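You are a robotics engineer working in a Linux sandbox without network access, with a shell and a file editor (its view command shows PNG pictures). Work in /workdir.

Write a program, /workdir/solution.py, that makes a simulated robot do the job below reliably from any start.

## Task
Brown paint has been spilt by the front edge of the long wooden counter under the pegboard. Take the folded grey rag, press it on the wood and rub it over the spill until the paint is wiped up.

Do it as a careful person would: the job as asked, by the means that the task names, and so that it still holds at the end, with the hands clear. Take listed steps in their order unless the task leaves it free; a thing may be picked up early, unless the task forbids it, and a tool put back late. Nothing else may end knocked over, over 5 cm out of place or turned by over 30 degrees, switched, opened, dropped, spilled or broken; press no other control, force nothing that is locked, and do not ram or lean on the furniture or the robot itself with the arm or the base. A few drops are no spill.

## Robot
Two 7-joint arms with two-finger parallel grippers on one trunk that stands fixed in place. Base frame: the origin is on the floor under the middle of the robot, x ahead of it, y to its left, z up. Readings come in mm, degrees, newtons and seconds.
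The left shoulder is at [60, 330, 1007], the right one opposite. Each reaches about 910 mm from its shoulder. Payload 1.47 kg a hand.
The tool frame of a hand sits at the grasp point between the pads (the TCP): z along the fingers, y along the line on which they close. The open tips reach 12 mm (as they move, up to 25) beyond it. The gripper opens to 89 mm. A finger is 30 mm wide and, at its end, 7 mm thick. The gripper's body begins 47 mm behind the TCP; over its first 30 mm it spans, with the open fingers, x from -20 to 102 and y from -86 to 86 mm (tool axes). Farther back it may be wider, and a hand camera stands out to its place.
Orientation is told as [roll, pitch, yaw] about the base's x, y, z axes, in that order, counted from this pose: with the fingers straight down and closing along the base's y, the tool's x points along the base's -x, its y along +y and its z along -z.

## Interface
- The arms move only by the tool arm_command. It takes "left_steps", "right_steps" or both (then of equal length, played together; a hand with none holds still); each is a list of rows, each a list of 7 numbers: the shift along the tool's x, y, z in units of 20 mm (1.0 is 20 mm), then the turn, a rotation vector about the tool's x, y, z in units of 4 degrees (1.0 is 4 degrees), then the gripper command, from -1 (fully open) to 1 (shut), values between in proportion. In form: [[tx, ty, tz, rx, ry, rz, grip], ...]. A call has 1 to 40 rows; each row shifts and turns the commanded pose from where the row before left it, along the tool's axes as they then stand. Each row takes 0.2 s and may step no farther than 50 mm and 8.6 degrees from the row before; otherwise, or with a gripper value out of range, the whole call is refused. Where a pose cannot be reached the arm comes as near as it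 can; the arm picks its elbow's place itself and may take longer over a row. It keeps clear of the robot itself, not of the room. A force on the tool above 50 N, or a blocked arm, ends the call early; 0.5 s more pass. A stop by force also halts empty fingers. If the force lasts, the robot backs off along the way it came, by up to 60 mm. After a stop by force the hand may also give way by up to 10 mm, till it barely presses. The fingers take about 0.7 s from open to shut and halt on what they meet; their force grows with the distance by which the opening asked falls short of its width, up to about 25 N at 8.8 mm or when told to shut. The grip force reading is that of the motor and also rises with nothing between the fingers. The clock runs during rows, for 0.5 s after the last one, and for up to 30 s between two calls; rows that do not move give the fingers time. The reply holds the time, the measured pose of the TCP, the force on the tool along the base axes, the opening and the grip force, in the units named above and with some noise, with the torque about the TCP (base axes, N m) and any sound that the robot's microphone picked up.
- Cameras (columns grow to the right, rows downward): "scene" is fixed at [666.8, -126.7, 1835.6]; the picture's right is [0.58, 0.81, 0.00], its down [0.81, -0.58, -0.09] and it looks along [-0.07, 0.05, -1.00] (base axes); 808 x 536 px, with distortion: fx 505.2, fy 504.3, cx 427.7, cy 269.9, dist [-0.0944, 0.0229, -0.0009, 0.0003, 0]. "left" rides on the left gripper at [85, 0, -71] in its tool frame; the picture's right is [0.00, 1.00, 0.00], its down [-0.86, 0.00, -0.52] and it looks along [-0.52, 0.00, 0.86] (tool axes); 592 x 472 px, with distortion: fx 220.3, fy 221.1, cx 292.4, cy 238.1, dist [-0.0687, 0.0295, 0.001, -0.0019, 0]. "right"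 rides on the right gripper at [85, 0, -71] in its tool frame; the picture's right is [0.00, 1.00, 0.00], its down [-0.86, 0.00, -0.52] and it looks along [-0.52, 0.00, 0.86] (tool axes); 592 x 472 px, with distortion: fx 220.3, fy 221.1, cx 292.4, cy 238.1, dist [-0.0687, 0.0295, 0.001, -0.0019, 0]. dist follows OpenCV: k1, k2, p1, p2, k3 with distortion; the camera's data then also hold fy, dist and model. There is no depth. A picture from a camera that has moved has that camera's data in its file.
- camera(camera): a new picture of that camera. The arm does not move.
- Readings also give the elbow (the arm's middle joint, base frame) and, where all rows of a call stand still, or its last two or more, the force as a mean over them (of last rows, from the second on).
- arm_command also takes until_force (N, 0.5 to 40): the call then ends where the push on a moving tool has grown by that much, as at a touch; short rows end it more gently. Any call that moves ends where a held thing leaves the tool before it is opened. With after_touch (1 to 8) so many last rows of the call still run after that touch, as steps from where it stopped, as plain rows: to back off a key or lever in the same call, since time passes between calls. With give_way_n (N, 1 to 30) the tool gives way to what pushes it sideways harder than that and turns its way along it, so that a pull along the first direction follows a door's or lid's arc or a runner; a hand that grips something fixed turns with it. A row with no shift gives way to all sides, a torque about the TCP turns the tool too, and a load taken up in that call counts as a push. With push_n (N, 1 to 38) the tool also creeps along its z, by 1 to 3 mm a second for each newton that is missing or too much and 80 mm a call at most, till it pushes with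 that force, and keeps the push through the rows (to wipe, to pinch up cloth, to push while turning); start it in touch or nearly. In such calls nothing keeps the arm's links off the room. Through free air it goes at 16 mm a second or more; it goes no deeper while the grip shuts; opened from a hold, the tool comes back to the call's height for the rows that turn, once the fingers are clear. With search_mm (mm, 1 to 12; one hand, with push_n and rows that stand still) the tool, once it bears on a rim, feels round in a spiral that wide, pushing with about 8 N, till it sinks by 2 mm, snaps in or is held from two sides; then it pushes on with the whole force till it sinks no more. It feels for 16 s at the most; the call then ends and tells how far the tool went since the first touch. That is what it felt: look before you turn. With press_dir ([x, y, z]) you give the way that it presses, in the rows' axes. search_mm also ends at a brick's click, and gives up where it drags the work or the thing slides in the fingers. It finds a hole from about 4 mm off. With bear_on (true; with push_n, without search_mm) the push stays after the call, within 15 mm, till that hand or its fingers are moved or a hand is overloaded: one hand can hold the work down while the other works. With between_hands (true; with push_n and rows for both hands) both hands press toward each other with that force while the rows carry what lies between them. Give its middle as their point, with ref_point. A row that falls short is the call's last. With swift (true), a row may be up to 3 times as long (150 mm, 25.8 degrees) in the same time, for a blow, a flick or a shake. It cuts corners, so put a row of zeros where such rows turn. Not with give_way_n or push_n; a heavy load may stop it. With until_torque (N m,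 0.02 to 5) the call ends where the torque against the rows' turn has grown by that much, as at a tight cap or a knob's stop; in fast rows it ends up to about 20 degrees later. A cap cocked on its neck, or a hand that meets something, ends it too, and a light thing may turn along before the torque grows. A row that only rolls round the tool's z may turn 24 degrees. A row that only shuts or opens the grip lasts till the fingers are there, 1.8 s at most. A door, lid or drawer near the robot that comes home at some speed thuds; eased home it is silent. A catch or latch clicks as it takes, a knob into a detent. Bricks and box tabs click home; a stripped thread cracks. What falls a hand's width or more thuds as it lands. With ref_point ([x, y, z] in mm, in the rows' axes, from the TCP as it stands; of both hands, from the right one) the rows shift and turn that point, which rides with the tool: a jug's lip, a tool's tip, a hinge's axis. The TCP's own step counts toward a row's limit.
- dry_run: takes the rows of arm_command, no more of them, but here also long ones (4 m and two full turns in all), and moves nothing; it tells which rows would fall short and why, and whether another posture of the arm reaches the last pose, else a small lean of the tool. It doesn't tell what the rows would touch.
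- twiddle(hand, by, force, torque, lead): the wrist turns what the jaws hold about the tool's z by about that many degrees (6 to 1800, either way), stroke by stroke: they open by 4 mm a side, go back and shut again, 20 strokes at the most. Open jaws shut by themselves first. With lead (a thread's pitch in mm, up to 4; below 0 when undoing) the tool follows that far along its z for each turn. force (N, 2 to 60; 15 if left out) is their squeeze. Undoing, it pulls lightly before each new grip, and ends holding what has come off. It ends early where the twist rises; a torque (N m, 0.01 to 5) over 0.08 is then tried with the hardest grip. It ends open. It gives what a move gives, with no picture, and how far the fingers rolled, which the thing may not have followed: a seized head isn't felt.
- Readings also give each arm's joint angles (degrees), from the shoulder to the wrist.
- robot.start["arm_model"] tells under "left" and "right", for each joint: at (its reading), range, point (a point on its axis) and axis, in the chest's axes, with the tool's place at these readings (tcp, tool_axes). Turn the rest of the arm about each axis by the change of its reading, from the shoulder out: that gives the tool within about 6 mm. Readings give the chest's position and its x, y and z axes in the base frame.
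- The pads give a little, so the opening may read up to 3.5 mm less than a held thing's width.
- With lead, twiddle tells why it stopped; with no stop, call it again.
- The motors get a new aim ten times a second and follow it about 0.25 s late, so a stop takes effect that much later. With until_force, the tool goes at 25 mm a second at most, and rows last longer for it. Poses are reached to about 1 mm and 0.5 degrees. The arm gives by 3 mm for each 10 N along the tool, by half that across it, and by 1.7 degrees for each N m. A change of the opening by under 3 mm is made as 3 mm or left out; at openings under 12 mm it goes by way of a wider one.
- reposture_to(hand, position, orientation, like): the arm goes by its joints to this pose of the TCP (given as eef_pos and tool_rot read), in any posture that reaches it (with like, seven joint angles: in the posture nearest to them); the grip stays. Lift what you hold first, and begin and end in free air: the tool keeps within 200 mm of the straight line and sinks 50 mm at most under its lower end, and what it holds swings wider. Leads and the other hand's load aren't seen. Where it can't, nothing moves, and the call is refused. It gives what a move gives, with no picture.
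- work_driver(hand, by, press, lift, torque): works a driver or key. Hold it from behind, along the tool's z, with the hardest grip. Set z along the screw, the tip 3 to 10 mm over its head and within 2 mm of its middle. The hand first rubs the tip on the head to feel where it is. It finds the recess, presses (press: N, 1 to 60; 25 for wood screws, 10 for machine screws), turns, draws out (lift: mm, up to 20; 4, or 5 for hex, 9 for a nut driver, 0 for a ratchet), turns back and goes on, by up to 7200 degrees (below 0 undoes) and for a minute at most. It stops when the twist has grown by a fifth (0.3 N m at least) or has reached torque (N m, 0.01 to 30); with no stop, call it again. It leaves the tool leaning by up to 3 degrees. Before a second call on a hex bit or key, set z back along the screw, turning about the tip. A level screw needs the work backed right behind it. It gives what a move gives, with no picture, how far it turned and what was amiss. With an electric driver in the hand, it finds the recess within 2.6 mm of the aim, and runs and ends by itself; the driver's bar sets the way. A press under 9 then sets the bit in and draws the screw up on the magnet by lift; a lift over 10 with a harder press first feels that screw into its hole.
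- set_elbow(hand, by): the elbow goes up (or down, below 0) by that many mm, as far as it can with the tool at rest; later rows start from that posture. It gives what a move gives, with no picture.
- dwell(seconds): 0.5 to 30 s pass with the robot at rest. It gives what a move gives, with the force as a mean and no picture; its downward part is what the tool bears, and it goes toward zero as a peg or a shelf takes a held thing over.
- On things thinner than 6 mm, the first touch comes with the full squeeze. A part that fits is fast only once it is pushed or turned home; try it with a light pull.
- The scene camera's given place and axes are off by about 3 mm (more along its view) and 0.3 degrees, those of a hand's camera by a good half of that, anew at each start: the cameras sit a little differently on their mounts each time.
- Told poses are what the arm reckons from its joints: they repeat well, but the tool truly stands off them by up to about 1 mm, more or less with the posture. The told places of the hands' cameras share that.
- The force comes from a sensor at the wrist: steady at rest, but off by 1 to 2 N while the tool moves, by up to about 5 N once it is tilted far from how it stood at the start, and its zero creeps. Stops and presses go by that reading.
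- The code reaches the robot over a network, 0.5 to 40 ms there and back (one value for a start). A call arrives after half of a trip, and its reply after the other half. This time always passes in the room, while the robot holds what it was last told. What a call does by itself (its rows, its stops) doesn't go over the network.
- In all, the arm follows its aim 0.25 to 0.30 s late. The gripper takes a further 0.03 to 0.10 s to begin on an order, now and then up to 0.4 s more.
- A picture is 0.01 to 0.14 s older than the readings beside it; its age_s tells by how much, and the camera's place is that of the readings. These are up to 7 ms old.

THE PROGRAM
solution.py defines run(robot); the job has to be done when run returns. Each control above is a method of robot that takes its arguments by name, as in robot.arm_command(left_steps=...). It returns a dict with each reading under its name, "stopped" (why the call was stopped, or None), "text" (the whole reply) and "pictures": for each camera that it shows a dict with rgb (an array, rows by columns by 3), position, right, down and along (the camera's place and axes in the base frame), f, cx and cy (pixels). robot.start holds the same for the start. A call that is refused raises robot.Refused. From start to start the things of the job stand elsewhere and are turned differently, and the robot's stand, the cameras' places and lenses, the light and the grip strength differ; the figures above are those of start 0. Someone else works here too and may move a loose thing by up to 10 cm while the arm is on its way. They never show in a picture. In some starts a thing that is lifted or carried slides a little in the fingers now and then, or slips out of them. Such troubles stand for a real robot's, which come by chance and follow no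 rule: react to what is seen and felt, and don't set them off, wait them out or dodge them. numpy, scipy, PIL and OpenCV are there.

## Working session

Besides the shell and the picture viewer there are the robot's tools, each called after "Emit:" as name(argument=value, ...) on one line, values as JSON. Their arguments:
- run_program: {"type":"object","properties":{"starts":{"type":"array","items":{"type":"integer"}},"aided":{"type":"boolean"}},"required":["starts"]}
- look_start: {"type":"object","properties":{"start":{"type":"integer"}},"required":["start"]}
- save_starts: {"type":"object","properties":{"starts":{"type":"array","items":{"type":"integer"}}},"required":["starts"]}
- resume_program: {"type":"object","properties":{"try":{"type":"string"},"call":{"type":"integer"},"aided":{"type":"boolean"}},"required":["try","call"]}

Start 0 reads:
t: 0.0
left_eef_pos: [386.3, 64.2, 1189.3]
left_tool_rot: [0.0, 0.0, 0.0]
left_force: [0.0, 0.0, 0.0]
left_ft_torque: [0.0, 0.0, 0.0]
left_grip_width: 88.9
left_grasp_force: 0.1
left_joint angles: [32.0, -6.4, 6.4, 87.0, 0.7, 99.4, -141.5]
left_elbow: [73.0, 315.1, 1304.1]
right_eef_pos: [397.0, -238.1, 1090.9]
right_tool_rot: [0.0, 0.0, -0.1]
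right_force: [0.0, 0.0, 0.0]
right_ft_torque: [0.0, 0.0, 0.0]
right_grip_width: 88.9
right_grasp_force: 0.0
right_joint angles: [88.0, -45.4, -46.7, 118.2, -31.4, 95.6, -132.1]
right_elbow: [91.1, -515.0, 1238.0]
chest position: [-0.1, 0.1, 1007.0]
chest axes: [[1.0, -0.0004, 0.0], [0.0004, 1.0, 0.0], [0.0, 0.0, 1.0]]
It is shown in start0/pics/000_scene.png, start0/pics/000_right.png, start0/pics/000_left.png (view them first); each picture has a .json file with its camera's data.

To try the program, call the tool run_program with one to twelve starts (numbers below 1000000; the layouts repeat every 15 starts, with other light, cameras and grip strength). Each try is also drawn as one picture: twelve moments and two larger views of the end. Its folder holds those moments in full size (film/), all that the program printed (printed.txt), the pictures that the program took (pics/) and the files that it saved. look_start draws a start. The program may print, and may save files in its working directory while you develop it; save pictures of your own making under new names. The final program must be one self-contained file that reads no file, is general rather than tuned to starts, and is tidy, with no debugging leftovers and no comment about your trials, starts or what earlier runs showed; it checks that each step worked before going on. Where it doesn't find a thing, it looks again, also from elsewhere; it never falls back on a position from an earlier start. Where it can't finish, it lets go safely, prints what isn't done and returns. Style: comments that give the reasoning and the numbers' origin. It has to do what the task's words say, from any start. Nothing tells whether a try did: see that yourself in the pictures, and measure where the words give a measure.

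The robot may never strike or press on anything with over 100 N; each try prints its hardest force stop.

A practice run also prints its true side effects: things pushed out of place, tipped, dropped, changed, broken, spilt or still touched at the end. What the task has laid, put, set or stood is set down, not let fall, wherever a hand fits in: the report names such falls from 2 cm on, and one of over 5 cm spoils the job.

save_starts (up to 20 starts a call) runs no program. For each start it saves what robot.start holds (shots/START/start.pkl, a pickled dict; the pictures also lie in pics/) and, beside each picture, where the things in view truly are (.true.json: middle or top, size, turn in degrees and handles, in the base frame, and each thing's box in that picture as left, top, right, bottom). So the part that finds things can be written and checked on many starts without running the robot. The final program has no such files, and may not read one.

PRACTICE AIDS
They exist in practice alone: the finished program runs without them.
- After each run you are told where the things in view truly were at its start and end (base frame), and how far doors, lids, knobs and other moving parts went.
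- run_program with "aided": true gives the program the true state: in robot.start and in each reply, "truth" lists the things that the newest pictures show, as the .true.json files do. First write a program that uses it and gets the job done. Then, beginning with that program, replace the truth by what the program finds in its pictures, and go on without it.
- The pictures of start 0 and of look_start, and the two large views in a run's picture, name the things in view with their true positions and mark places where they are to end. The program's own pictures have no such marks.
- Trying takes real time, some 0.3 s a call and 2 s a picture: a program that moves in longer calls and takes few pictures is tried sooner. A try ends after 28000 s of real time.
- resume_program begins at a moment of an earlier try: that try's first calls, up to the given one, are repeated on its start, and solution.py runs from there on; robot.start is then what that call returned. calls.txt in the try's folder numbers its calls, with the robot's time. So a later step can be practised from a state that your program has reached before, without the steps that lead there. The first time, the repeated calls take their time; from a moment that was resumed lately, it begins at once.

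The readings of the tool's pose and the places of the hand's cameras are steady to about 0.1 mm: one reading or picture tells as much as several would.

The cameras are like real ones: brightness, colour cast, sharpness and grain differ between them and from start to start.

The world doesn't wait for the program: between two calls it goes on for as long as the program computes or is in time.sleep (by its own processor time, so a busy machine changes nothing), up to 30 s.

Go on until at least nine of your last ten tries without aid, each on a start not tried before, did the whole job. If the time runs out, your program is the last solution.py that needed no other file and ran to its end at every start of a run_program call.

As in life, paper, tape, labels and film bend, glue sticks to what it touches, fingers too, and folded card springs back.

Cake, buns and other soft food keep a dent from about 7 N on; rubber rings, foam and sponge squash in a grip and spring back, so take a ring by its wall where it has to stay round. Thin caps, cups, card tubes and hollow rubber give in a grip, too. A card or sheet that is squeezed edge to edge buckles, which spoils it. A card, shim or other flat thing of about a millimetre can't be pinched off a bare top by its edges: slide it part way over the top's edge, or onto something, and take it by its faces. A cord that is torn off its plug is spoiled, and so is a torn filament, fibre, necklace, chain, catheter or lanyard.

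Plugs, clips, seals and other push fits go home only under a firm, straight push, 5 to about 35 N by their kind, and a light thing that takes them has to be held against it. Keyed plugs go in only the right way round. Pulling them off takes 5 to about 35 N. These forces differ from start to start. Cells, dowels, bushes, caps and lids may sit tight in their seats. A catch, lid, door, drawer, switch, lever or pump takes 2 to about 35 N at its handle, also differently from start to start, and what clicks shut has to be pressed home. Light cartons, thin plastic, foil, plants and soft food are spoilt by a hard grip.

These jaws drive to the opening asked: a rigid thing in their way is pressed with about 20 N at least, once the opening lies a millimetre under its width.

```bash
cd /workdir; ls -laR . | head -50; cat start0/pics/*.json
```

```text
.:
total 16
drwxr-xr-x  4 agent agent 4096 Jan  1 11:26 .
drwxr-xr-x 22 root  root  4096 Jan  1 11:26 ..
drwxr-xr-x  2 agent agent 4096 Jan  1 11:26 pics
drwxr-xr-x  3 agent agent 4096 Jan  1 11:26 start0

./pics:
total 8
drwxr-xr-x 2 agent agent 4096 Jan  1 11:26 .
drwxr-xr-x 4 agent agent 4096 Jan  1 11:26 ..

./start0:
total 12
drwxr-xr-x 3 agent agent 4096 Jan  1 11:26 .
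drwxr-xr-x 4 agent agent 4096 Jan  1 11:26 ..
drwxr-xr-x 2 agent agent 4096 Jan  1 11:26 pics

./start0/pics:
total 1520
drwxr-xr-x 2 agent agent   4096 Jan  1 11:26 .
drwxr-xr-x 3 agent agent   4096 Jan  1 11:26 ..
-rw-r--r-- 1 agent agent    271 Jan  1  1970 000_left.json
-rw-r--r-- 1 agent agent 430449 Jan  1  1970 000_left.png
-rw-r--r-- 1 agent agent    274 Jan  1  1970 000_right.json
-rw-r--r-- 1 agent agent 408122 Jan  1  1970 000_right.png
-rw-r--r-- 1 agent agent    274 Jan  1  1970 000_scene.json
-rw-r--r-- 1 agent agent 691706 Jan  1  1970 000_scene.png
{"position": [301.5, 64.7, 1259.6], "right": [0.0011, 1.0, 0.0003], "down": [0.8559, -0.0012, 0.5172], "along": [0.5172, -0.0003, -0.8559], "f": 220.3, "cx": 292.4, "cy": 238.1, "fy": 221.1, "dist": [-0.0687, 0.0295, 0.001, -0.0019, 0], "model": "radial", "age_s": 0.034}{"position": [312.2, -238.2, 1161.8], "right": [0.0028, 1.0, -0.0002], "down": [0.8557, -0.0024, 0.5175], "along": [0.5175, -0.0016, -0.8557], "f": 220.3, "cx": 292.4, "cy": 238.1, "fy": 221.1, "dist": [-0.0687, 0.0295, 0.001, -0.0019, 0], "model": "radial", "age_s": 0.041}{"position": [666.8, -126.7, 1835.6], "right": [0.5826, 0.8127, 0.0], "down": [0.8095, -0.5803, -0.0886], "along": [-0.072, 0.0516, -0.9961], "f": 505.2, "cx": 427.7, "cy": 269.9, "fy": 504.3, "dist": [-0.0944, 0.0229, -0.0009, 0.0003, 0], "model": "radial", "age_s": 0.074}
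```

View /workdir/start0/pics/000_scene.png

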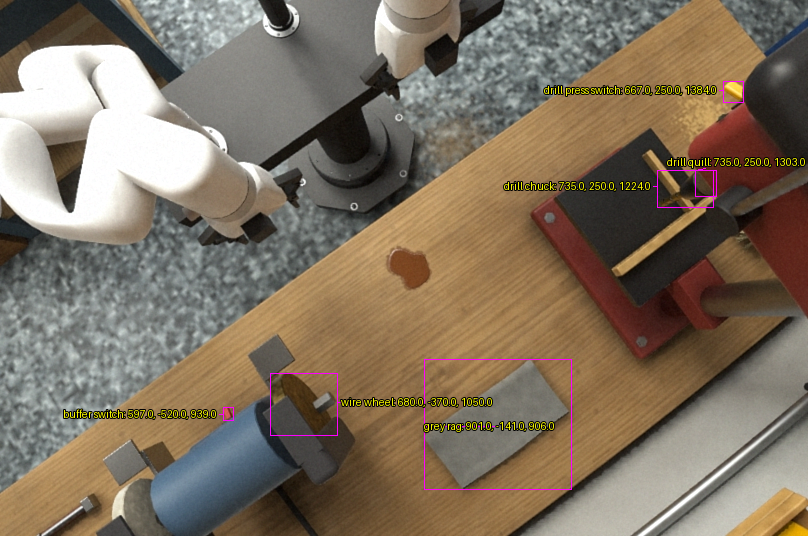

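View /workdir/start0/pics/000_right.png

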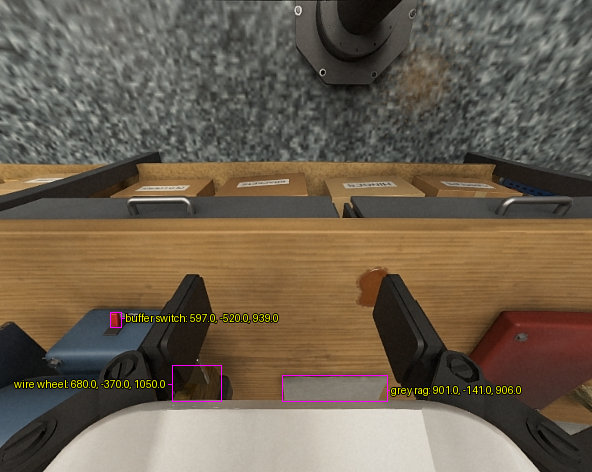

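View /workdir/start0/pics/000_left.png

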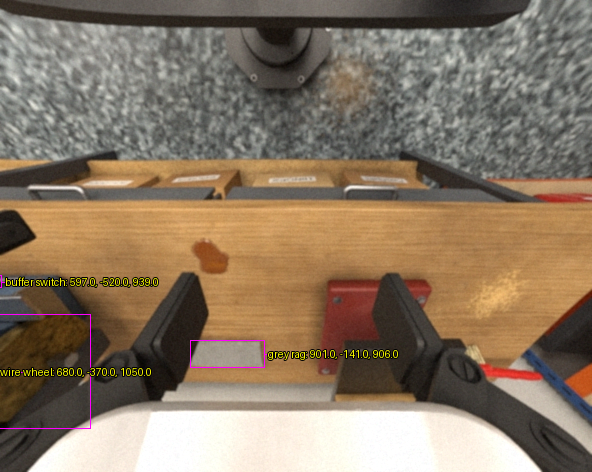

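Emit:
save_starts(starts=[0,1,2,3,4,5,6,7,8,9,10,11,12,13,14])

```text
shots/0: start.pkl, pics/000_scene.true.json, pics/000_right.true.json, pics/000_left.true.json
shots/1: start.pkl, pics/000_scene.true.json, pics/000_right.true.json, pics/000_left.true.json
shots/2: start.pkl, pics/000_scene.true.json, pics/000_right.true.json, pics/000_left.true.json
shots/3: start.pkl, pics/000_scene.true.json, pics/000_right.true.json, pics/000_left.true.json
shots/4: start.pkl, pics/000_scene.true.json, pics/000_right.true.json, pics/000_left.true.json
shots/5: start.pkl, pics/000_scene.true.json, pics/000_right.true.json, pics/000_left.true.json
shots/6: start.pkl, pics/000_scene.true.json, pics/000_right.true.json, pics/000_left.true.json
shots/7: start.pkl, pics/000_scene.true.json, pics/000_right.true.json, pics/000_left.true.json
shots/8: start.pkl, pics/000_scene.true.json, pics/000_right.true.json, pics/000_left.true.json
shots/9: start.pkl, pics/000_scene.true.json, pics/000_right.true.json, pics/000_left.true.json
shots/10: start.pkl, pics/000_scene.true.json, pics/000_right.true.json, pics/000_left.true.json
shots/11: start.pkl, pics/000_scene.true.json, pics/000_right.true.json, pics/000_left.true.json
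shots/12: start.pkl, pics/000_scene.true.json, pics/000_right.true.json, pics/000_left.true.json
shots/13: start.pkl, pics/000_scene.true.json, pics/000_right.true.json, pics/000_left.true.json
shots/14: start.pkl, pics/000_scene.true.json, pics/000_right.true.json, pics/000_left.true.json
```

```bash
cd /workdir; ls -R shots/0; cat shots/0/pics/000_scene.true.json; echo; python3 -c "
import pickle
d=pickle.load(open('shots/0/start.pkl','rb'))
for k,v in d.items():
    if k=='pictures':
        for c,p in v.items(): print(c,{a:(b if a!='rgb' else b.shape) for a,b in p.items()})
    else: print(k,repr(v))
"; nproc; free -g; python3 -c "import cv2,scipy,numpy;print(cv2.__version__,scipy.__version__,numpy.__version__)"
```

```text
shots/0:
pics
start.pkl

shots/0/pics:
000_left.json
000_left.png
000_left.true.json
000_right.json
000_right.png
000_right.true.json
000_scene.json
000_scene.png
000_scene.true.json
{"time_s": 0.0, "things": [{"name": "grey rag", "centre": [901.0, -141.0, 906.0], "corners": [[840.0, -262.0, 903.0], [959.0, -260.0, 903.0], [962.0, -19.0, 903.0], [841.0, -21.0, 903.0]], "top_z": 913.0, "own_corners": [[962.0, -19.0, 903.0], [958.0, -20.0, 909.0], [955.0, -260.0, 909.0], [959.0, -260.0, 903.0]], "lies_open": 0.53, "box": [424, 359, 571, 489]}, {"name": "wire wheel", "centre": [680.0, -370.0, 1050.0], "moves": "turns", "axis": [0.0, -1.0, 0.0], "pivot": [680.0, -370.0, 1050.0], "now": 0.0, "shut_open": [0.0, 360.0], "box": [270, 373, 337, 435]}, {"name": "buffer switch", "centre": [597.0, -520.0, 939.0], "handles": [[592.0, -520.0, 937.0]], "moves": "turns", "axis": [0.0, 1.0, 0.0], "pivot": [610.0, -520.0, 945.0], "now": -0.0, "shut_open": [0.0, 50.0], "box": [223, 407, 233, 420]}, {"name": "drill press switch", "centre": [667.0, 250.0, 1384.0], "handles":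 [[662.0, 250.0, 1382.0]], "moves": "turns", "axis": [0.0, 1.0, 0.0], "pivot": [680.0, 250.0, 1390.0], "now": -0.0, "shut_open": [0.0, 50.0], "box": [723, 81, 743, 102]}, {"name": "drill chuck", "centre": [735.0, 250.0, 1224.0], "moves": "turns", "axis": [0.0, 0.0, -1.0], "pivot": [735.0, 250.0, 1200.0], "now": 0.0, "shut_open": [0.0, 360.0], "box": [657, 170, 713, 207]}, {"name": "drill quill", "centre": [735.0, 250.0, 1303.0], "moves": "slides", "axis": [0.0, 0.0, -1.0], "now": -0.0, "shut_open": [0.0, 66.0], "box": [695, 170, 716, 196]}]}
stopped None
text 't: 0.0\nleft_eef_pos: [386.3, 64.2, 1189.3]\nleft_tool_rot: [0.0, 0.0, 0.0]\nleft_force: [0.0, 0.0, 0.0]\nleft_ft_torque: [0.0, 0.0, 0.0]\nleft_grip_width: 88.9\nleft_grasp_force: 0.1\nleft_joint angles: [32.0, -6.4, 6.4, 87.0, 0.7, 99.4, -141.5]\nleft_elbow: [73.0, 315.1, 1304.1]\nright_eef_pos: [397.0, -238.1, 1090.9]\nright_tool_rot: [0.0, 0.0, -0.1]\nright_force: [0.0, 0.0, 0.0]\nright_ft_torque: [0.0, 0.0, 0.0]\nright_grip_width: 88.9\nright_grasp_force: 0.0\nright_joint angles: [88.0, -45.4, -46.7, 118.2, -31.4, 95.6, -132.1]\nright_elbow: [91.1, -515.0, 1238.0]\nchest position: [-0.1, 0.1, 1007.0]\nchest axes: [[1.0, -0.0004, 0.0], [0.0004, 1.0, 0.0], [0.0, 0.0, 1.0]]'
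t 0.0
left_eef_pos [386.3, 64.2, 1189.3]
left_tool_rot [0.0, 0.0, 0.0]
left_force [0.0, 0.0, 0.0]
left_ft_torque [0.0, 0.0, 0.0]
left_grip_width 88.9
left_grasp_force 0.1
left_joint angles [32.0, -6.4, 6.4, 87.0, 0.7, 99.4, -141.5]
left_elbow [73.0, 315.1, 1304.1]
right_eef_pos [397.0, -238.1, 1090.9]
right_tool_rot [0.0, 0.0, -0.1]
right_force [0.0, 0.0, 0.0]
right_ft_torque [0.0, 0.0, 0.0]
right_grip_width 88.9
right_grasp_force 0.0
right_joint angles [88.0, -45.4, -46.7, 118.2, -31.4, 95.6, -132.1]
right_elbow [91.1, -515.0, 1238.0]
chest position [-0.1, 0.1, 1007.0]
chest axes [[1.0, -0.0004, 0.0], [0.0004, 1.0, 0.0], [0.0, 0.0, 1.0]]
scene {'position': array([ 666.8, -126.7, 1835.6]), 'right': array([0.5826, 0.8127, 0.    ]), 'down': array([ 0.8095, -0.5803, -0.0886]), 'along': array([-0.072 ,  0.0516, -0.9961]), 'f': 505.2, 'cx': 427.7, 'cy': 269.9, 'fy': 504.3, 'dist': array([-0.0944,  0.0229, -0.0009,  0.0003,  0.    ]), 'model': 'radial', 'age_s': 0.074, 'rgb': (536, 808, 3)}
right {'position': array([ 312.2, -238.2, 1161.8]), 'right': array([ 2.8e-03,  1.0e+00, -2.0e-04]), 'down': array([ 0.8557, -0.0024,  0.5175]), 'along': array([ 0.5175, -0.0016, -0.8557]), 'f': 220.3, 'cx': 292.4, 'cy': 238.1, 'fy': 221.1, 'dist': array([-0.0687,  0.0295,  0.001 , -0.0019,  0.    ]), 'model': 'radial', 'age_s': 0.041, 'rgb': (472, 592, 3)}
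left {'position': array([ 301.5,   64.7, 1259.6]), 'right': array([1.1e-03, 1.0e+00, 3.0e-04]), 'down': array([ 0.8559, -0.0012,  0.5172]), 'along': array([ 5.172e-01, -3.000e-04, -8.559e-01]), 'f': 220.3, 'cx': 292.4, 'cy': 238.1, 'fy': 221.1, 'dist': array([-0.0687,  0.0295,  0.001 , -0.0019,  0.    ]), 'model': 'radial', 'age_s': 0.034, 'rgb': (472, 592, 3)}
arm_model {'left': {'at': [32.05, -6.43, 6.39, 87.03, 0.7, 99.4, -141.51], 'range': [[-175.0, 175.0], [-116.0, 118.0], [-175.0, 175.0], [-3.0, 181.0], [-175.0, 175.0], [-95.0, 178.0], [-175.0, 175.0]], 'point': [[60.0, 330.0, 0.0], [60.0, 330.0, 0.0], [32.2, 347.4, 291.2], [73.0, 314.9, 297.0], [327.0, 111.6, 429.2], [327.0, 111.6, 429.2], [386.4, 64.3, 332.1]], 'axis': [[0.0, 0.0, -1.0], [0.5306, 0.8476, 0.0], [0.0949, -0.0594, -0.9937], [0.621, 0.7837, 0.0125], [-0.772, 0.6144, -0.1627], [0.6227, 0.7825, 0.0003], [0.0004, -0.0007, 1.0]], 'slides': [False, False, False, False, False, False, False], 'tcp': [386.4, 64.4, 182.3], 'tool_axes': [[-1.0, 0.0004, 0.0004], [0.0004, 1.0, 0.0007], [-0.0004, 0.0007, -1.0]]}, 'right': {'at': [87.96, -45.41, -46.74, 118.21, -31.41, 95.64, -132.1], 'range': [[-175.0, 175.0], [-116.0, 118.0], [-175.0, 175.0], [-3.0, 181.0], [-175.0, 175.0], [-95.0, 178.0], [-175.0, 175.0]], 'point': [[60.0, -330.0, 0.0], [60.0, -330.0, 0.0], [52.6, -538.5, 205.7], [91.7, -514.7, 231.3], [346.2, -294.1, 330.8], [346.2, -294.1, 330.8], [397.2, -237.8, 233.8]], 'axis': [[0.0, 0.0, 1.0], [-0.9994, 0.0356, 0.0], [-0.0254, -0.7117, 0.702], [-0.6667, 0.5353, 0.5186], [0.6684, 0.7373, 0.0983], [-0.7409, 0.6716, 0.0], [0.0, 0.0, -1.0]], 'slides': [False, False, False, False, False, False, False], 'tcp': [397.2, -237.8, 84.0], 'tool_axes': [[-1.0, 0.0016, 0.0], [0.0016, 1.0, 0.0], [0.0, 0.0, -1.0]]}}
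2
               total        used        free      shared  buff/cache   available
Mem:               3           0           3           0           0           3
Swap:              0           0           0
4.12.0 1.16.1 2.3.5
```

```bash
cd /workdir; python3 -c "
import pickle,json,numpy as np,cv2
ims=[]
for s in range(15):
    d=pickle.load(open(f'shots/{s}/start.pkl','rb'))
    t=json.load(open(f'shots/{s}/pics/000_scene.true.json'))
    print(s,d['left_eef_pos'],d['left_tool_rot'],d['right_eef_pos'],d['right_tool_rot'],d['chest position'],d['pictures']['scene']['position'],d['pictures']['scene']['along'],d['pictures']['scene']['rgb'].shape,d['pictures']['scene']['f'],d['pictures']['left']['rgb'].shape,d['pictures']['left']['f'])
    for th in t['things']:
        print('    ',th['name'],th['centre'],th.get('corners',''),th.get('top_z',''),th.get('lies_open',''))
    im=d['pictures']['scene']['rgb'][:,:,::-1].copy()
    cv2.putText(im,str(s),(10,40),0,1.4,(0,255,0),3)
    ims.append(cv2.resize(im,(808,536)))
ims.append(ims[0]*0)
for k in range(4):
    a=ims[4*k:4*k+4]
    cv2.imwrite(f'/tmp/m{k}.png',np.vstack([np.hstack(a[:2]),np.hstack(a[2:])]))
"
```

```text
0 [386.3, 64.2, 1189.3] [0.0, 0.0, 0.0] [397.0, -238.1, 1090.9] [0.0, 0.0, -0.1] [-0.1, 0.1, 1007.0] [ 666.8 -126.7 1835.6] [-0.072   0.0516 -0.9961] (536, 808, 3) 505.2 (472, 592, 3) 220.3
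     grey rag [901.0, -141.0, 906.0] [[840.0, -262.0, 903.0], [959.0, -260.0, 903.0], [962.0, -19.0, 903.0], [841.0, -21.0, 903.0]] 913.0 0.53
     wire wheel [680.0, -370.0, 1050.0]   
     buffer switch [597.0, -520.0, 939.0]   
     drill press switch [667.0, 250.0, 1384.0]   
     drill chuck [735.0, 250.0, 1224.0]   
     drill quill [735.0, 250.0, 1303.0]   
1 [382.3, 87.7, 1137.5] [0.0, -0.1, 0.0] [343.8, -186.5, 1149.7] [0.0, 0.0, 0.0] [-0.1, 0.0, 1007.0] [ 872.5  101.2 1776.7] [-0.3518 -0.2173 -0.9105] (536, 808, 3) 587.6 (472, 592, 3) 220.3
     grey rag [901.0, -91.0, 906.0] [[840.0, -212.0, 903.0], [959.0, -210.0, 903.0], [962.0, 31.0, 903.0], [841.0, 29.0, 903.0]] 913.0 0.53
     wire wheel [680.0, -320.0, 1050.0]   
     drill chuck [735.0, 300.0, 1224.0]   
     buffer switch [597.0, -470.0, 939.0]   
2 [387.9, 56.5, 1095.2] [0.0, 0.0, 0.0] [350.3, -176.1, 1137.3] [0.0, 0.2, -0.1] [0.0, -0.0, 1007.1] [ 822.9  -16.9 1814. ] [-0.2653 -0.1412 -0.9538] (536, 808, 3) 610.5 (472, 592, 3) 220.3
     grey rag [901.0, -141.0, 906.0] [[840.0, -262.0, 903.0], [959.0, -260.0, 903.0], [962.0, -19.0, 903.0], [841.0, -21.0, 903.0]] 913.0 0.53
     wire wheel [680.0, -370.0, 1050.0]   
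3 [385.5, 68.7, 1191.2] [0.0, 0.1, 0.0] [337.1, -199.1, 1166.7] [0.0, 0.0, 0.0] [0.0, -0.1, 1007.0] [ 8.3670e+02 -4.0000e-01  1.8215e+03] [-0.3162 -0.1425 -0.9379] (536, 808, 3) 597.2 (472, 592, 3) 220.3
     grey rag [901.0, -190.0, 906.0] [[840.0, -311.0, 903.0], [960.0, -309.0, 903.0], [962.0, -68.0, 903.0], [841.0, -70.0, 903.0]] 913.0 0.53
     wire wheel [680.0, -420.0, 1050.0]   
     drill feed lever [752.0, 116.0, 1441.0]   
4 [381.9, 87.3, 1152.6] [0.0, 0.0, 0.0] [335.6, -201.5, 1187.6] [0.0, 0.0, 0.0] [-0.1, -0.1, 1007.1] [ 812.   -78.  1818.9] [-0.2364 -0.0441 -0.9707] (536, 808, 3) 474.0 (472, 592, 3) 220.3
     grey rag [901.0, -141.0, 906.0] [[840.0, -262.0, 903.0], [959.0, -260.0, 903.0], [962.0, -19.0, 903.0], [841.0, -21.0, 903.0]] 913.0 0.53
     drill chuck [735.0, 250.0, 1224.0]   
     wire wheel [680.0, -370.0, 1050.0]   
5 [376.2, 108.3, 1182.8] [0.0, 0.0, -0.1] [397.1, -237.8, 1100.9] [0.1, -0.1, -0.1] [-0.0, -0.1, 1007.1] [ 732.7  -63.1 1833.5] [-0.163   0.0503 -0.9853] (536, 808, 3) 432.7 (472, 592, 3) 220.3
     grey rag [901.0, -141.0, 906.0] [[840.0, -262.0, 903.0], [959.0, -260.0, 903.0], [962.0, -19.0, 903.0], [841.0, -21.0, 903.0]] 913.0 0.53
     wire wheel [680.0, -370.0, 1050.0]   
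     buffer switch [597.0, -520.0, 939.0]   
     drill chuck [735.0, 250.0, 1224.0]   
     drill quill [735.0, 250.0, 1303.0]   
6 [383.4, 79.4, 1167.4] [0.0, 0.0, 0.0] [434.5, -259.3, 1090.9] [0.0, 0.0, -0.1] [-0.0, 0.1, 1007.0] [ 874.5  -16.9 1788.8] [-0.3399 -0.0552 -0.9388] (536, 808, 3) 552.4 (472, 592, 3) 220.3
     grey rag [901.0, -141.0, 906.0] [[840.0, -262.0, 903.0], [959.0, -260.0, 903.0], [962.0, -19.0, 903.0], [841.0, -21.0, 903.0]] 913.0 0.53
     wire wheel [680.0, -370.0, 1050.0]   
     buffer switch [597.0, -520.0, 939.0]   
     drill chuck [735.0, 250.0, 1224.0]   
7 [373.7, 118.0, 1116.1] [0.0, 0.0, 0.0] [350.1, -175.6, 1183.9] [0.0, 0.0, -0.1] [-0.1, -0.1, 1007.0] [ 663.  -317.8 1796.7] [-0.0631  0.3666 -0.9282] (536, 808, 3) 684.0 (472, 592, 3) 220.3
     grey rag [901.0, -141.0, 906.0] [[840.0, -262.0, 903.0], [959.0, -260.0, 903.0], [962.0, -19.0, 903.0], [841.0, -21.0, 903.0]] 913.0 0.53
     drill chuck [735.0, 250.0, 1224.0]   
     wire wheel [680.0, -370.0, 1050.0]   
     drill quill [735.0, 250.0, 1303.0]   
8 [369.9, 127.9, 1136.0] [0.0, 0.0, -0.1] [346.1, -184.2, 1189.7] [0.1, -0.1, 0.0] [0.1, 0.1, 1006.9] [ 857.    68.1 1808.1] [-0.3489 -0.1817 -0.9194] (536, 808, 3) 583.7 (472, 592, 3) 220.3
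     grey rag [901.0, -141.0, 906.0] [[840.0, -262.0, 903.0], [959.0, -260.0, 903.0], [962.0, -19.0, 903.0], [841.0, -21.0, 903.0]] 913.0 0.53
     wire wheel [680.0, -370.0, 1050.0]   
9 [380.8, 91.9, 1159.7] [0.0, 0.0, 0.0] [357.0, -294.6, 1106.6] [0.1, -0.2, 0.0] [0.2, -0.1, 1006.9] [ 906.5 -130.  1787.6] [-0.3614  0.0144 -0.9323] (536, 808, 3) 538.7 (472, 592, 3) 220.3
     grey rag [901.0, -191.0, 906.0] [[840.0, -312.0, 903.0], [959.0, -310.0, 903.0], [962.0, -69.0, 903.0], [841.0, -71.0, 903.0]] 913.0 0.53
     wire wheel [680.0, -420.0, 1050.0]   
     drill chuck [735.0, 200.0, 1224.0]   
     drill quill [735.0, 200.0, 1303.0]   
     buffer switch [597.0, -570.0, 939.0]   
10 [362.5, 148.1, 1117.0] [0.0, 0.0, 0.0] [333.3, -205.5, 1189.7] [0.0, 0.1, 0.0] [0.0, -0.2, 1007.0] [ 884.1 -207.  1793. ] [-0.3575  0.1108 -0.9273] (536, 808, 3) 550.8 (472, 592, 3) 220.3
     grey rag [901.0, -90.0, 906.0] [[840.0, -211.0, 903.0], [960.0, -209.0, 903.0], [962.0, 32.0, 903.0], [841.0, 30.0, 903.0]] 913.0 0.53
     wire wheel [680.0, -320.0, 1050.0]   
     drill chuck [735.0, 300.0, 1224.0]   
     drill press switch [667.0, 300.0, 1384.0]   
     drill quill [735.0, 300.0, 1303.0]   
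11 [386.4, 62.0, 1134.0] [0.0, 0.0, -0.1] [387.7, -252.7, 1113.5] [0.0, 0.0, -0.1] [0.0, 0.1, 1007.1] [ 851.7   76.2 1789.8] [-0.3109 -0.2729 -0.9104] (536, 808, 3) 694.9 (472, 592, 3) 220.3
     grey rag [901.0, -191.0, 906.0] [[840.0, -312.0, 903.0], [959.0, -310.0, 903.0], [962.0, -69.0, 903.0], [841.0, -71.0, 903.0]] 913.0 0.53
     wire wheel [680.0, -420.0, 1050.0]   
     buffer switch [597.0, -570.0, 939.0]   
12 [379.1, 98.5, 1163.8] [0.0, 0.0, 0.0] [413.6, -208.6, 1095.4] [0.0, -0.2, -0.1] [-0.1, 0.1, 1007.2] [ 794.4    9.9 1820.9] [-0.2184 -0.1723 -0.9605] (536, 808, 3) 694.9 (472, 592, 3) 220.3
     grey rag [901.0, -141.0, 906.0] [[840.0, -262.0, 903.0], [959.0, -260.0, 903.0], [962.0, -19.0, 903.0], [841.0, -21.0, 903.0]] 913.0 0.53
     wire wheel [680.0, -370.0, 1050.0]   
     buffer switch [597.0, -520.0, 939.0]   
13 [372.5, 121.3, 1200.0] [0.0, 0.0, 0.0] [329.3, -211.2, 1198.9] [0.0, 0.0, -0.1] [0.0, -0.1, 1007.0] [ 727.8  -21.4 1855.4] [-1.630e-01  6.000e-04 -9.866e-01] (536, 808, 3) 465.0 (472, 592, 3) 220.3
     grey rag [901.0, -141.0, 906.0] [[840.0, -262.0, 903.0], [959.0, -260.0, 903.0], [962.0, -19.0, 903.0], [841.0, -21.0, 903.0]] 913.0 0.53
     drill chuck [735.0, 250.0, 1224.0]   
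     wire wheel [680.0, -370.0, 1050.0]   
14 [375.2, 112.6, 1101.8] [0.1, 0.1, -0.1] [375.0, -271.3, 1105.6] [-0.1, 0.1, -0.1] [-0.1, -0.2, 1007.0] [ 775.9  -56.1 1822. ] [-0.2223  0.016  -0.9748] (536, 808, 3) 458.8 (472, 592, 3) 220.3
     grey rag [901.0, -141.0, 906.0] [[840.0, -262.0, 903.0], [959.0, -260.0, 903.0], [962.0, -19.0, 903.0], [841.0, -21.0, 903.0]] 913.0 0.53
     wire wheel [680.0, -370.0, 1050.0]   
     buffer switch [597.0, -520.0, 939.0]   
     drill chuck [735.0, 250.0, 1224.0]   
```

View /tmp/m0.png

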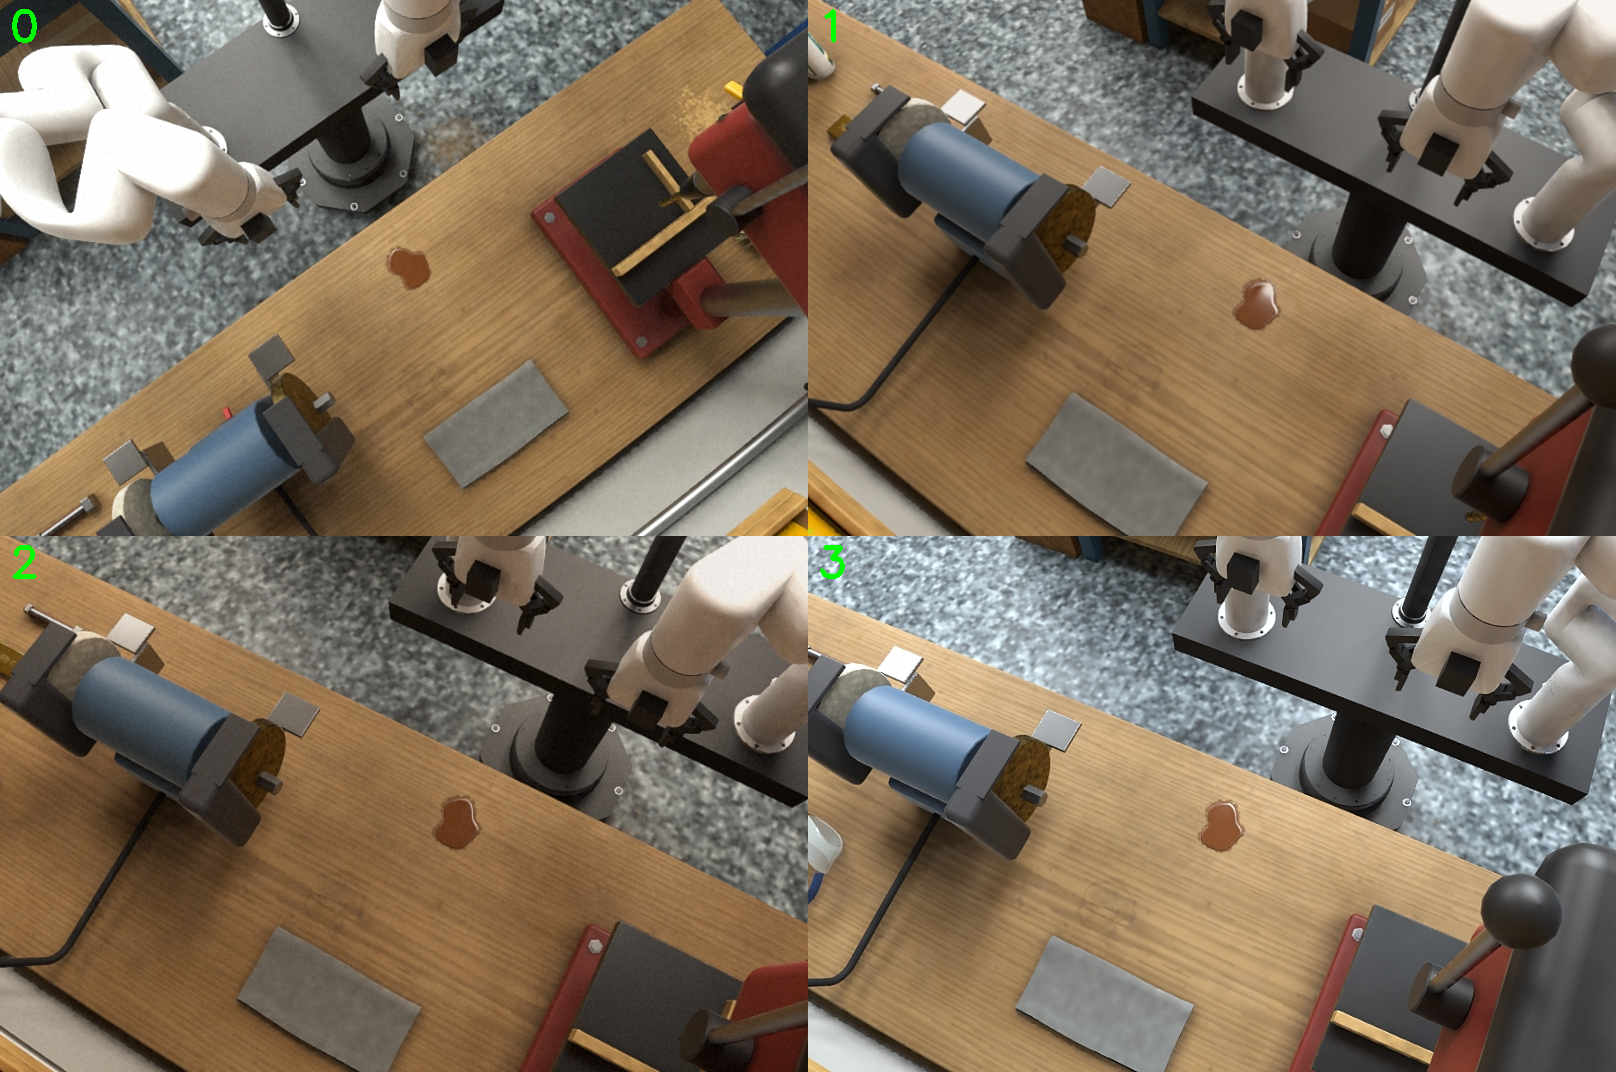

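View /tmp/m1.png

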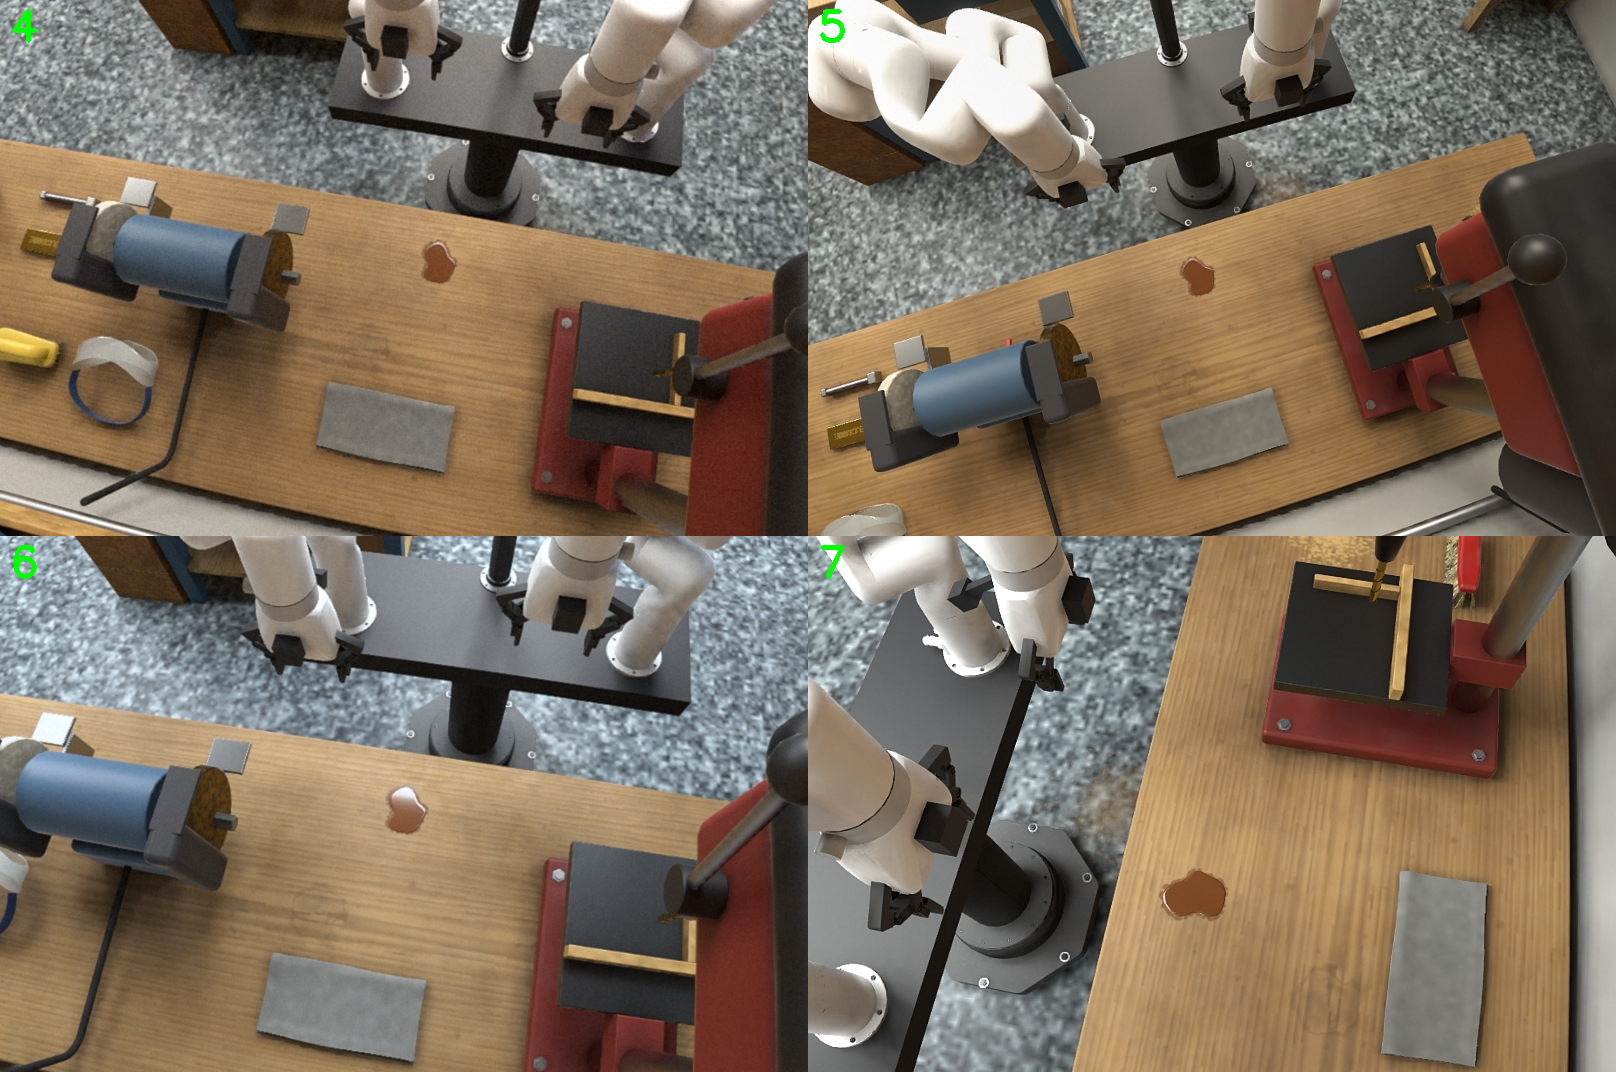

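View /tmp/m2.png

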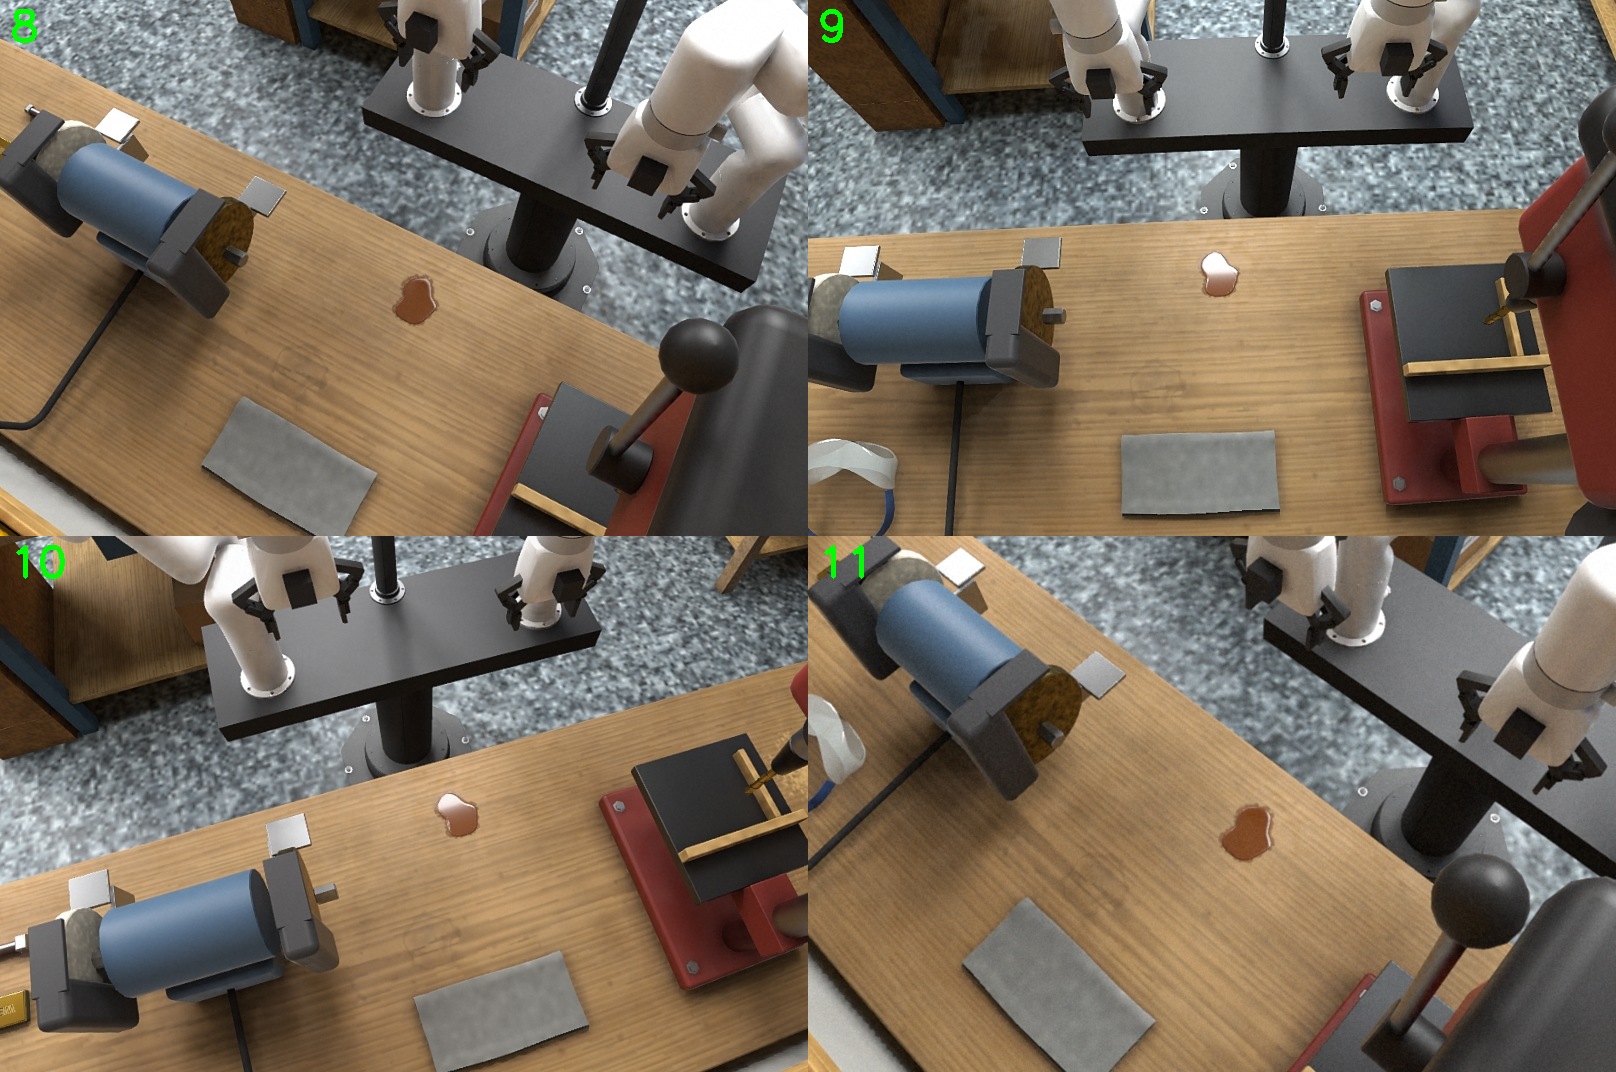

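View /tmp/m3.png

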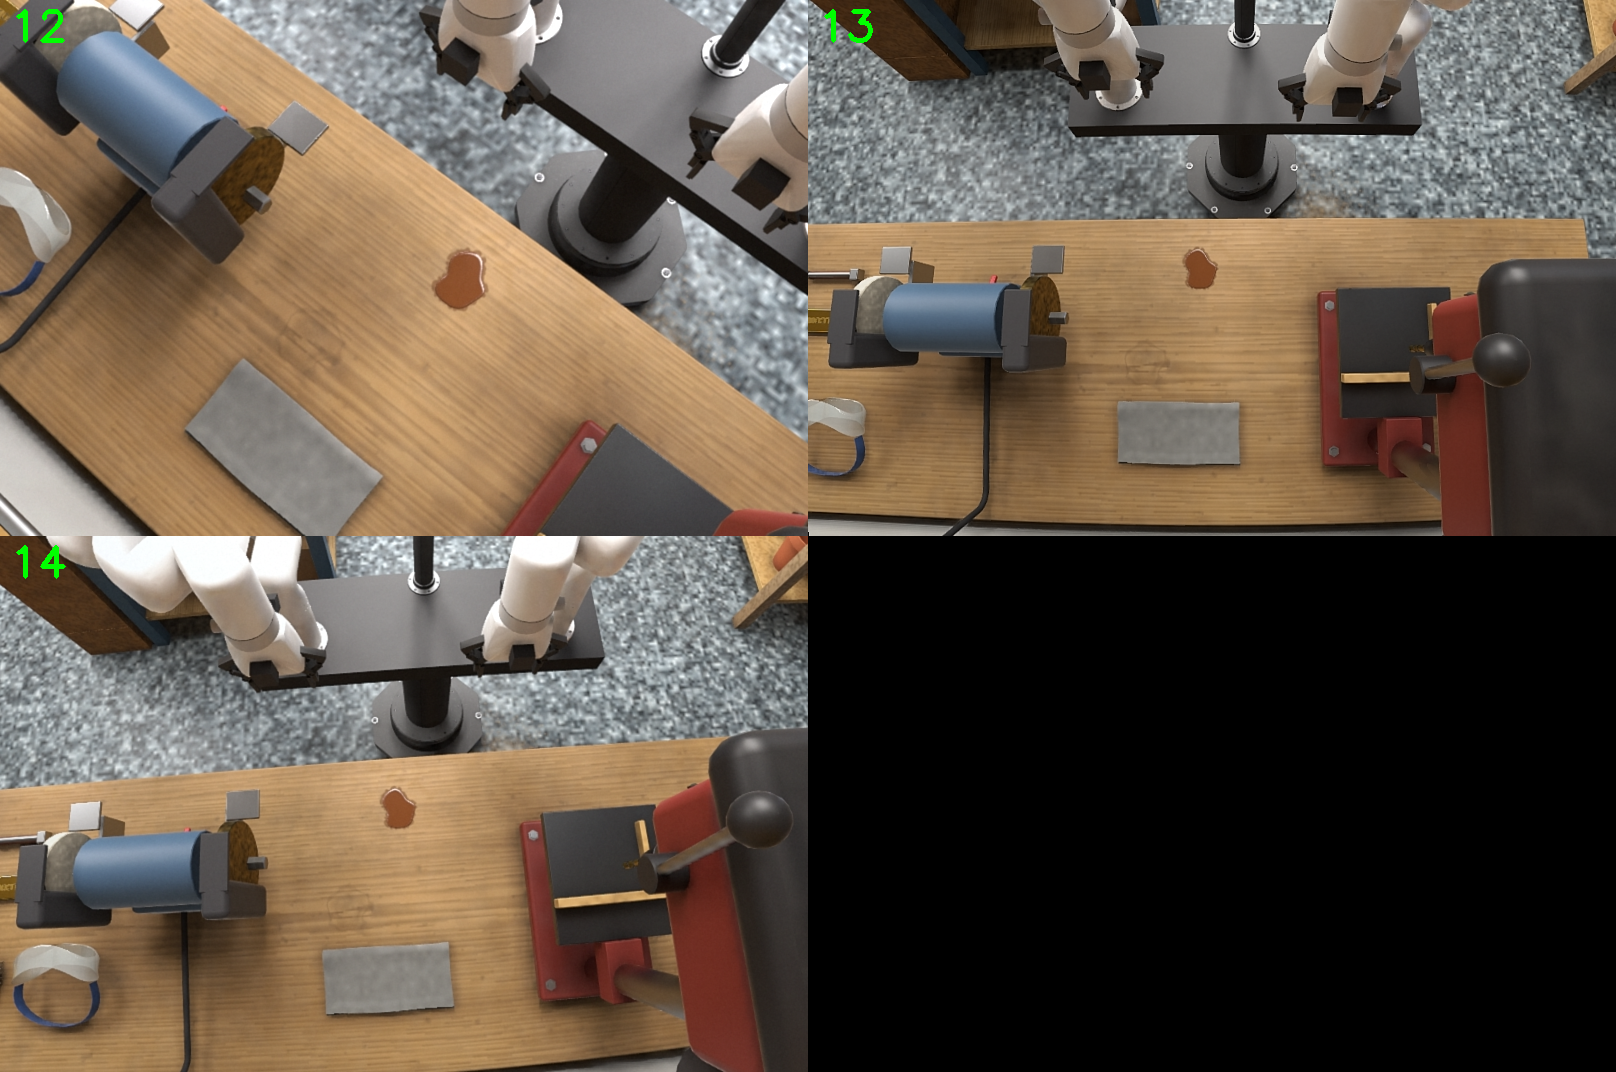

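```bash
mkdir -p /workdir/dev; cd /workdir; cat > dev/util.py <<'EOF'
import pickle,json,numpy as np,cv2
def project(pic,P):
    d=np.asarray(P,float)-np.asarray(pic['position'])
    z=d@np.asarray(pic['along']); x=d@np.asarray(pic['right'])/z; y=d@np.asarray(pic['down'])/z
    k1,k2,p1,p2,k3=pic.get('dist',np.zeros(5))
    r2=x*x+y*y; g=1+k1*r2+k2*r2**2+k3*r2**3
    u=x*g+2*p1*x*y+p2*(r2+2*x*x); v=y*g+p1*(r2+2*y*y)+2*p2*x*y
    return pic['f']*u+pic['cx'], pic.get('fy',pic['f'])*v+pic['cy'], z
def ortho(pic,x0,x1,y0,y1,z=900,res=1.0):
    X,Y=np.meshgrid(np.arange(x0,x1,res),np.arange(y0,y1,res),indexing='ij')
    u,v,d=project(pic,np.stack([X,Y,np.full_like(X,z,dtype=float)],-1))
    u[d<=0]=-10
    return cv2.remap(pic['rgb'],u.astype('f4'),v.astype('f4'),cv2.INTER_LINEAR)
def load(s): return pickle.load(open(f'/workdir/shots/{s}/start.pkl','rb'))
def loadpic(path):
    p=json.load(open(path[:-4]+'.json')); p['rgb']=cv2.imread(path)[:,:,::-1].copy(); return p
EOF
python3 -c "
import sys; sys.path.insert(0,'dev')
from util import *
ims=[]
for s in [0,4,9,13]:
    d=load(s)
    o=ortho(d['pictures']['scene'],400,1150,-550,300)[:,:,::-1].copy()
    for x in range(400,1150,100): cv2.line(o,(0,x-400),(15,x-400),(0,255,0)); cv2.putText(o,str(x),(16,x-400+5),0,.45,(0,255,0))
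    for y in range(-500,300,100): cv2.line(o,(y+550,0),(y+550,15),(0,255,0)); cv2.putText(o,str(y),(y+535,28),0,.45,(0,255,0))
    ims.append(o)
cv2.imwrite('/tmp/o.png',np.vstack([np.hstack(ims[:2]),np.hstack(ims[2:])]))
"
```

```text
(no output)
```

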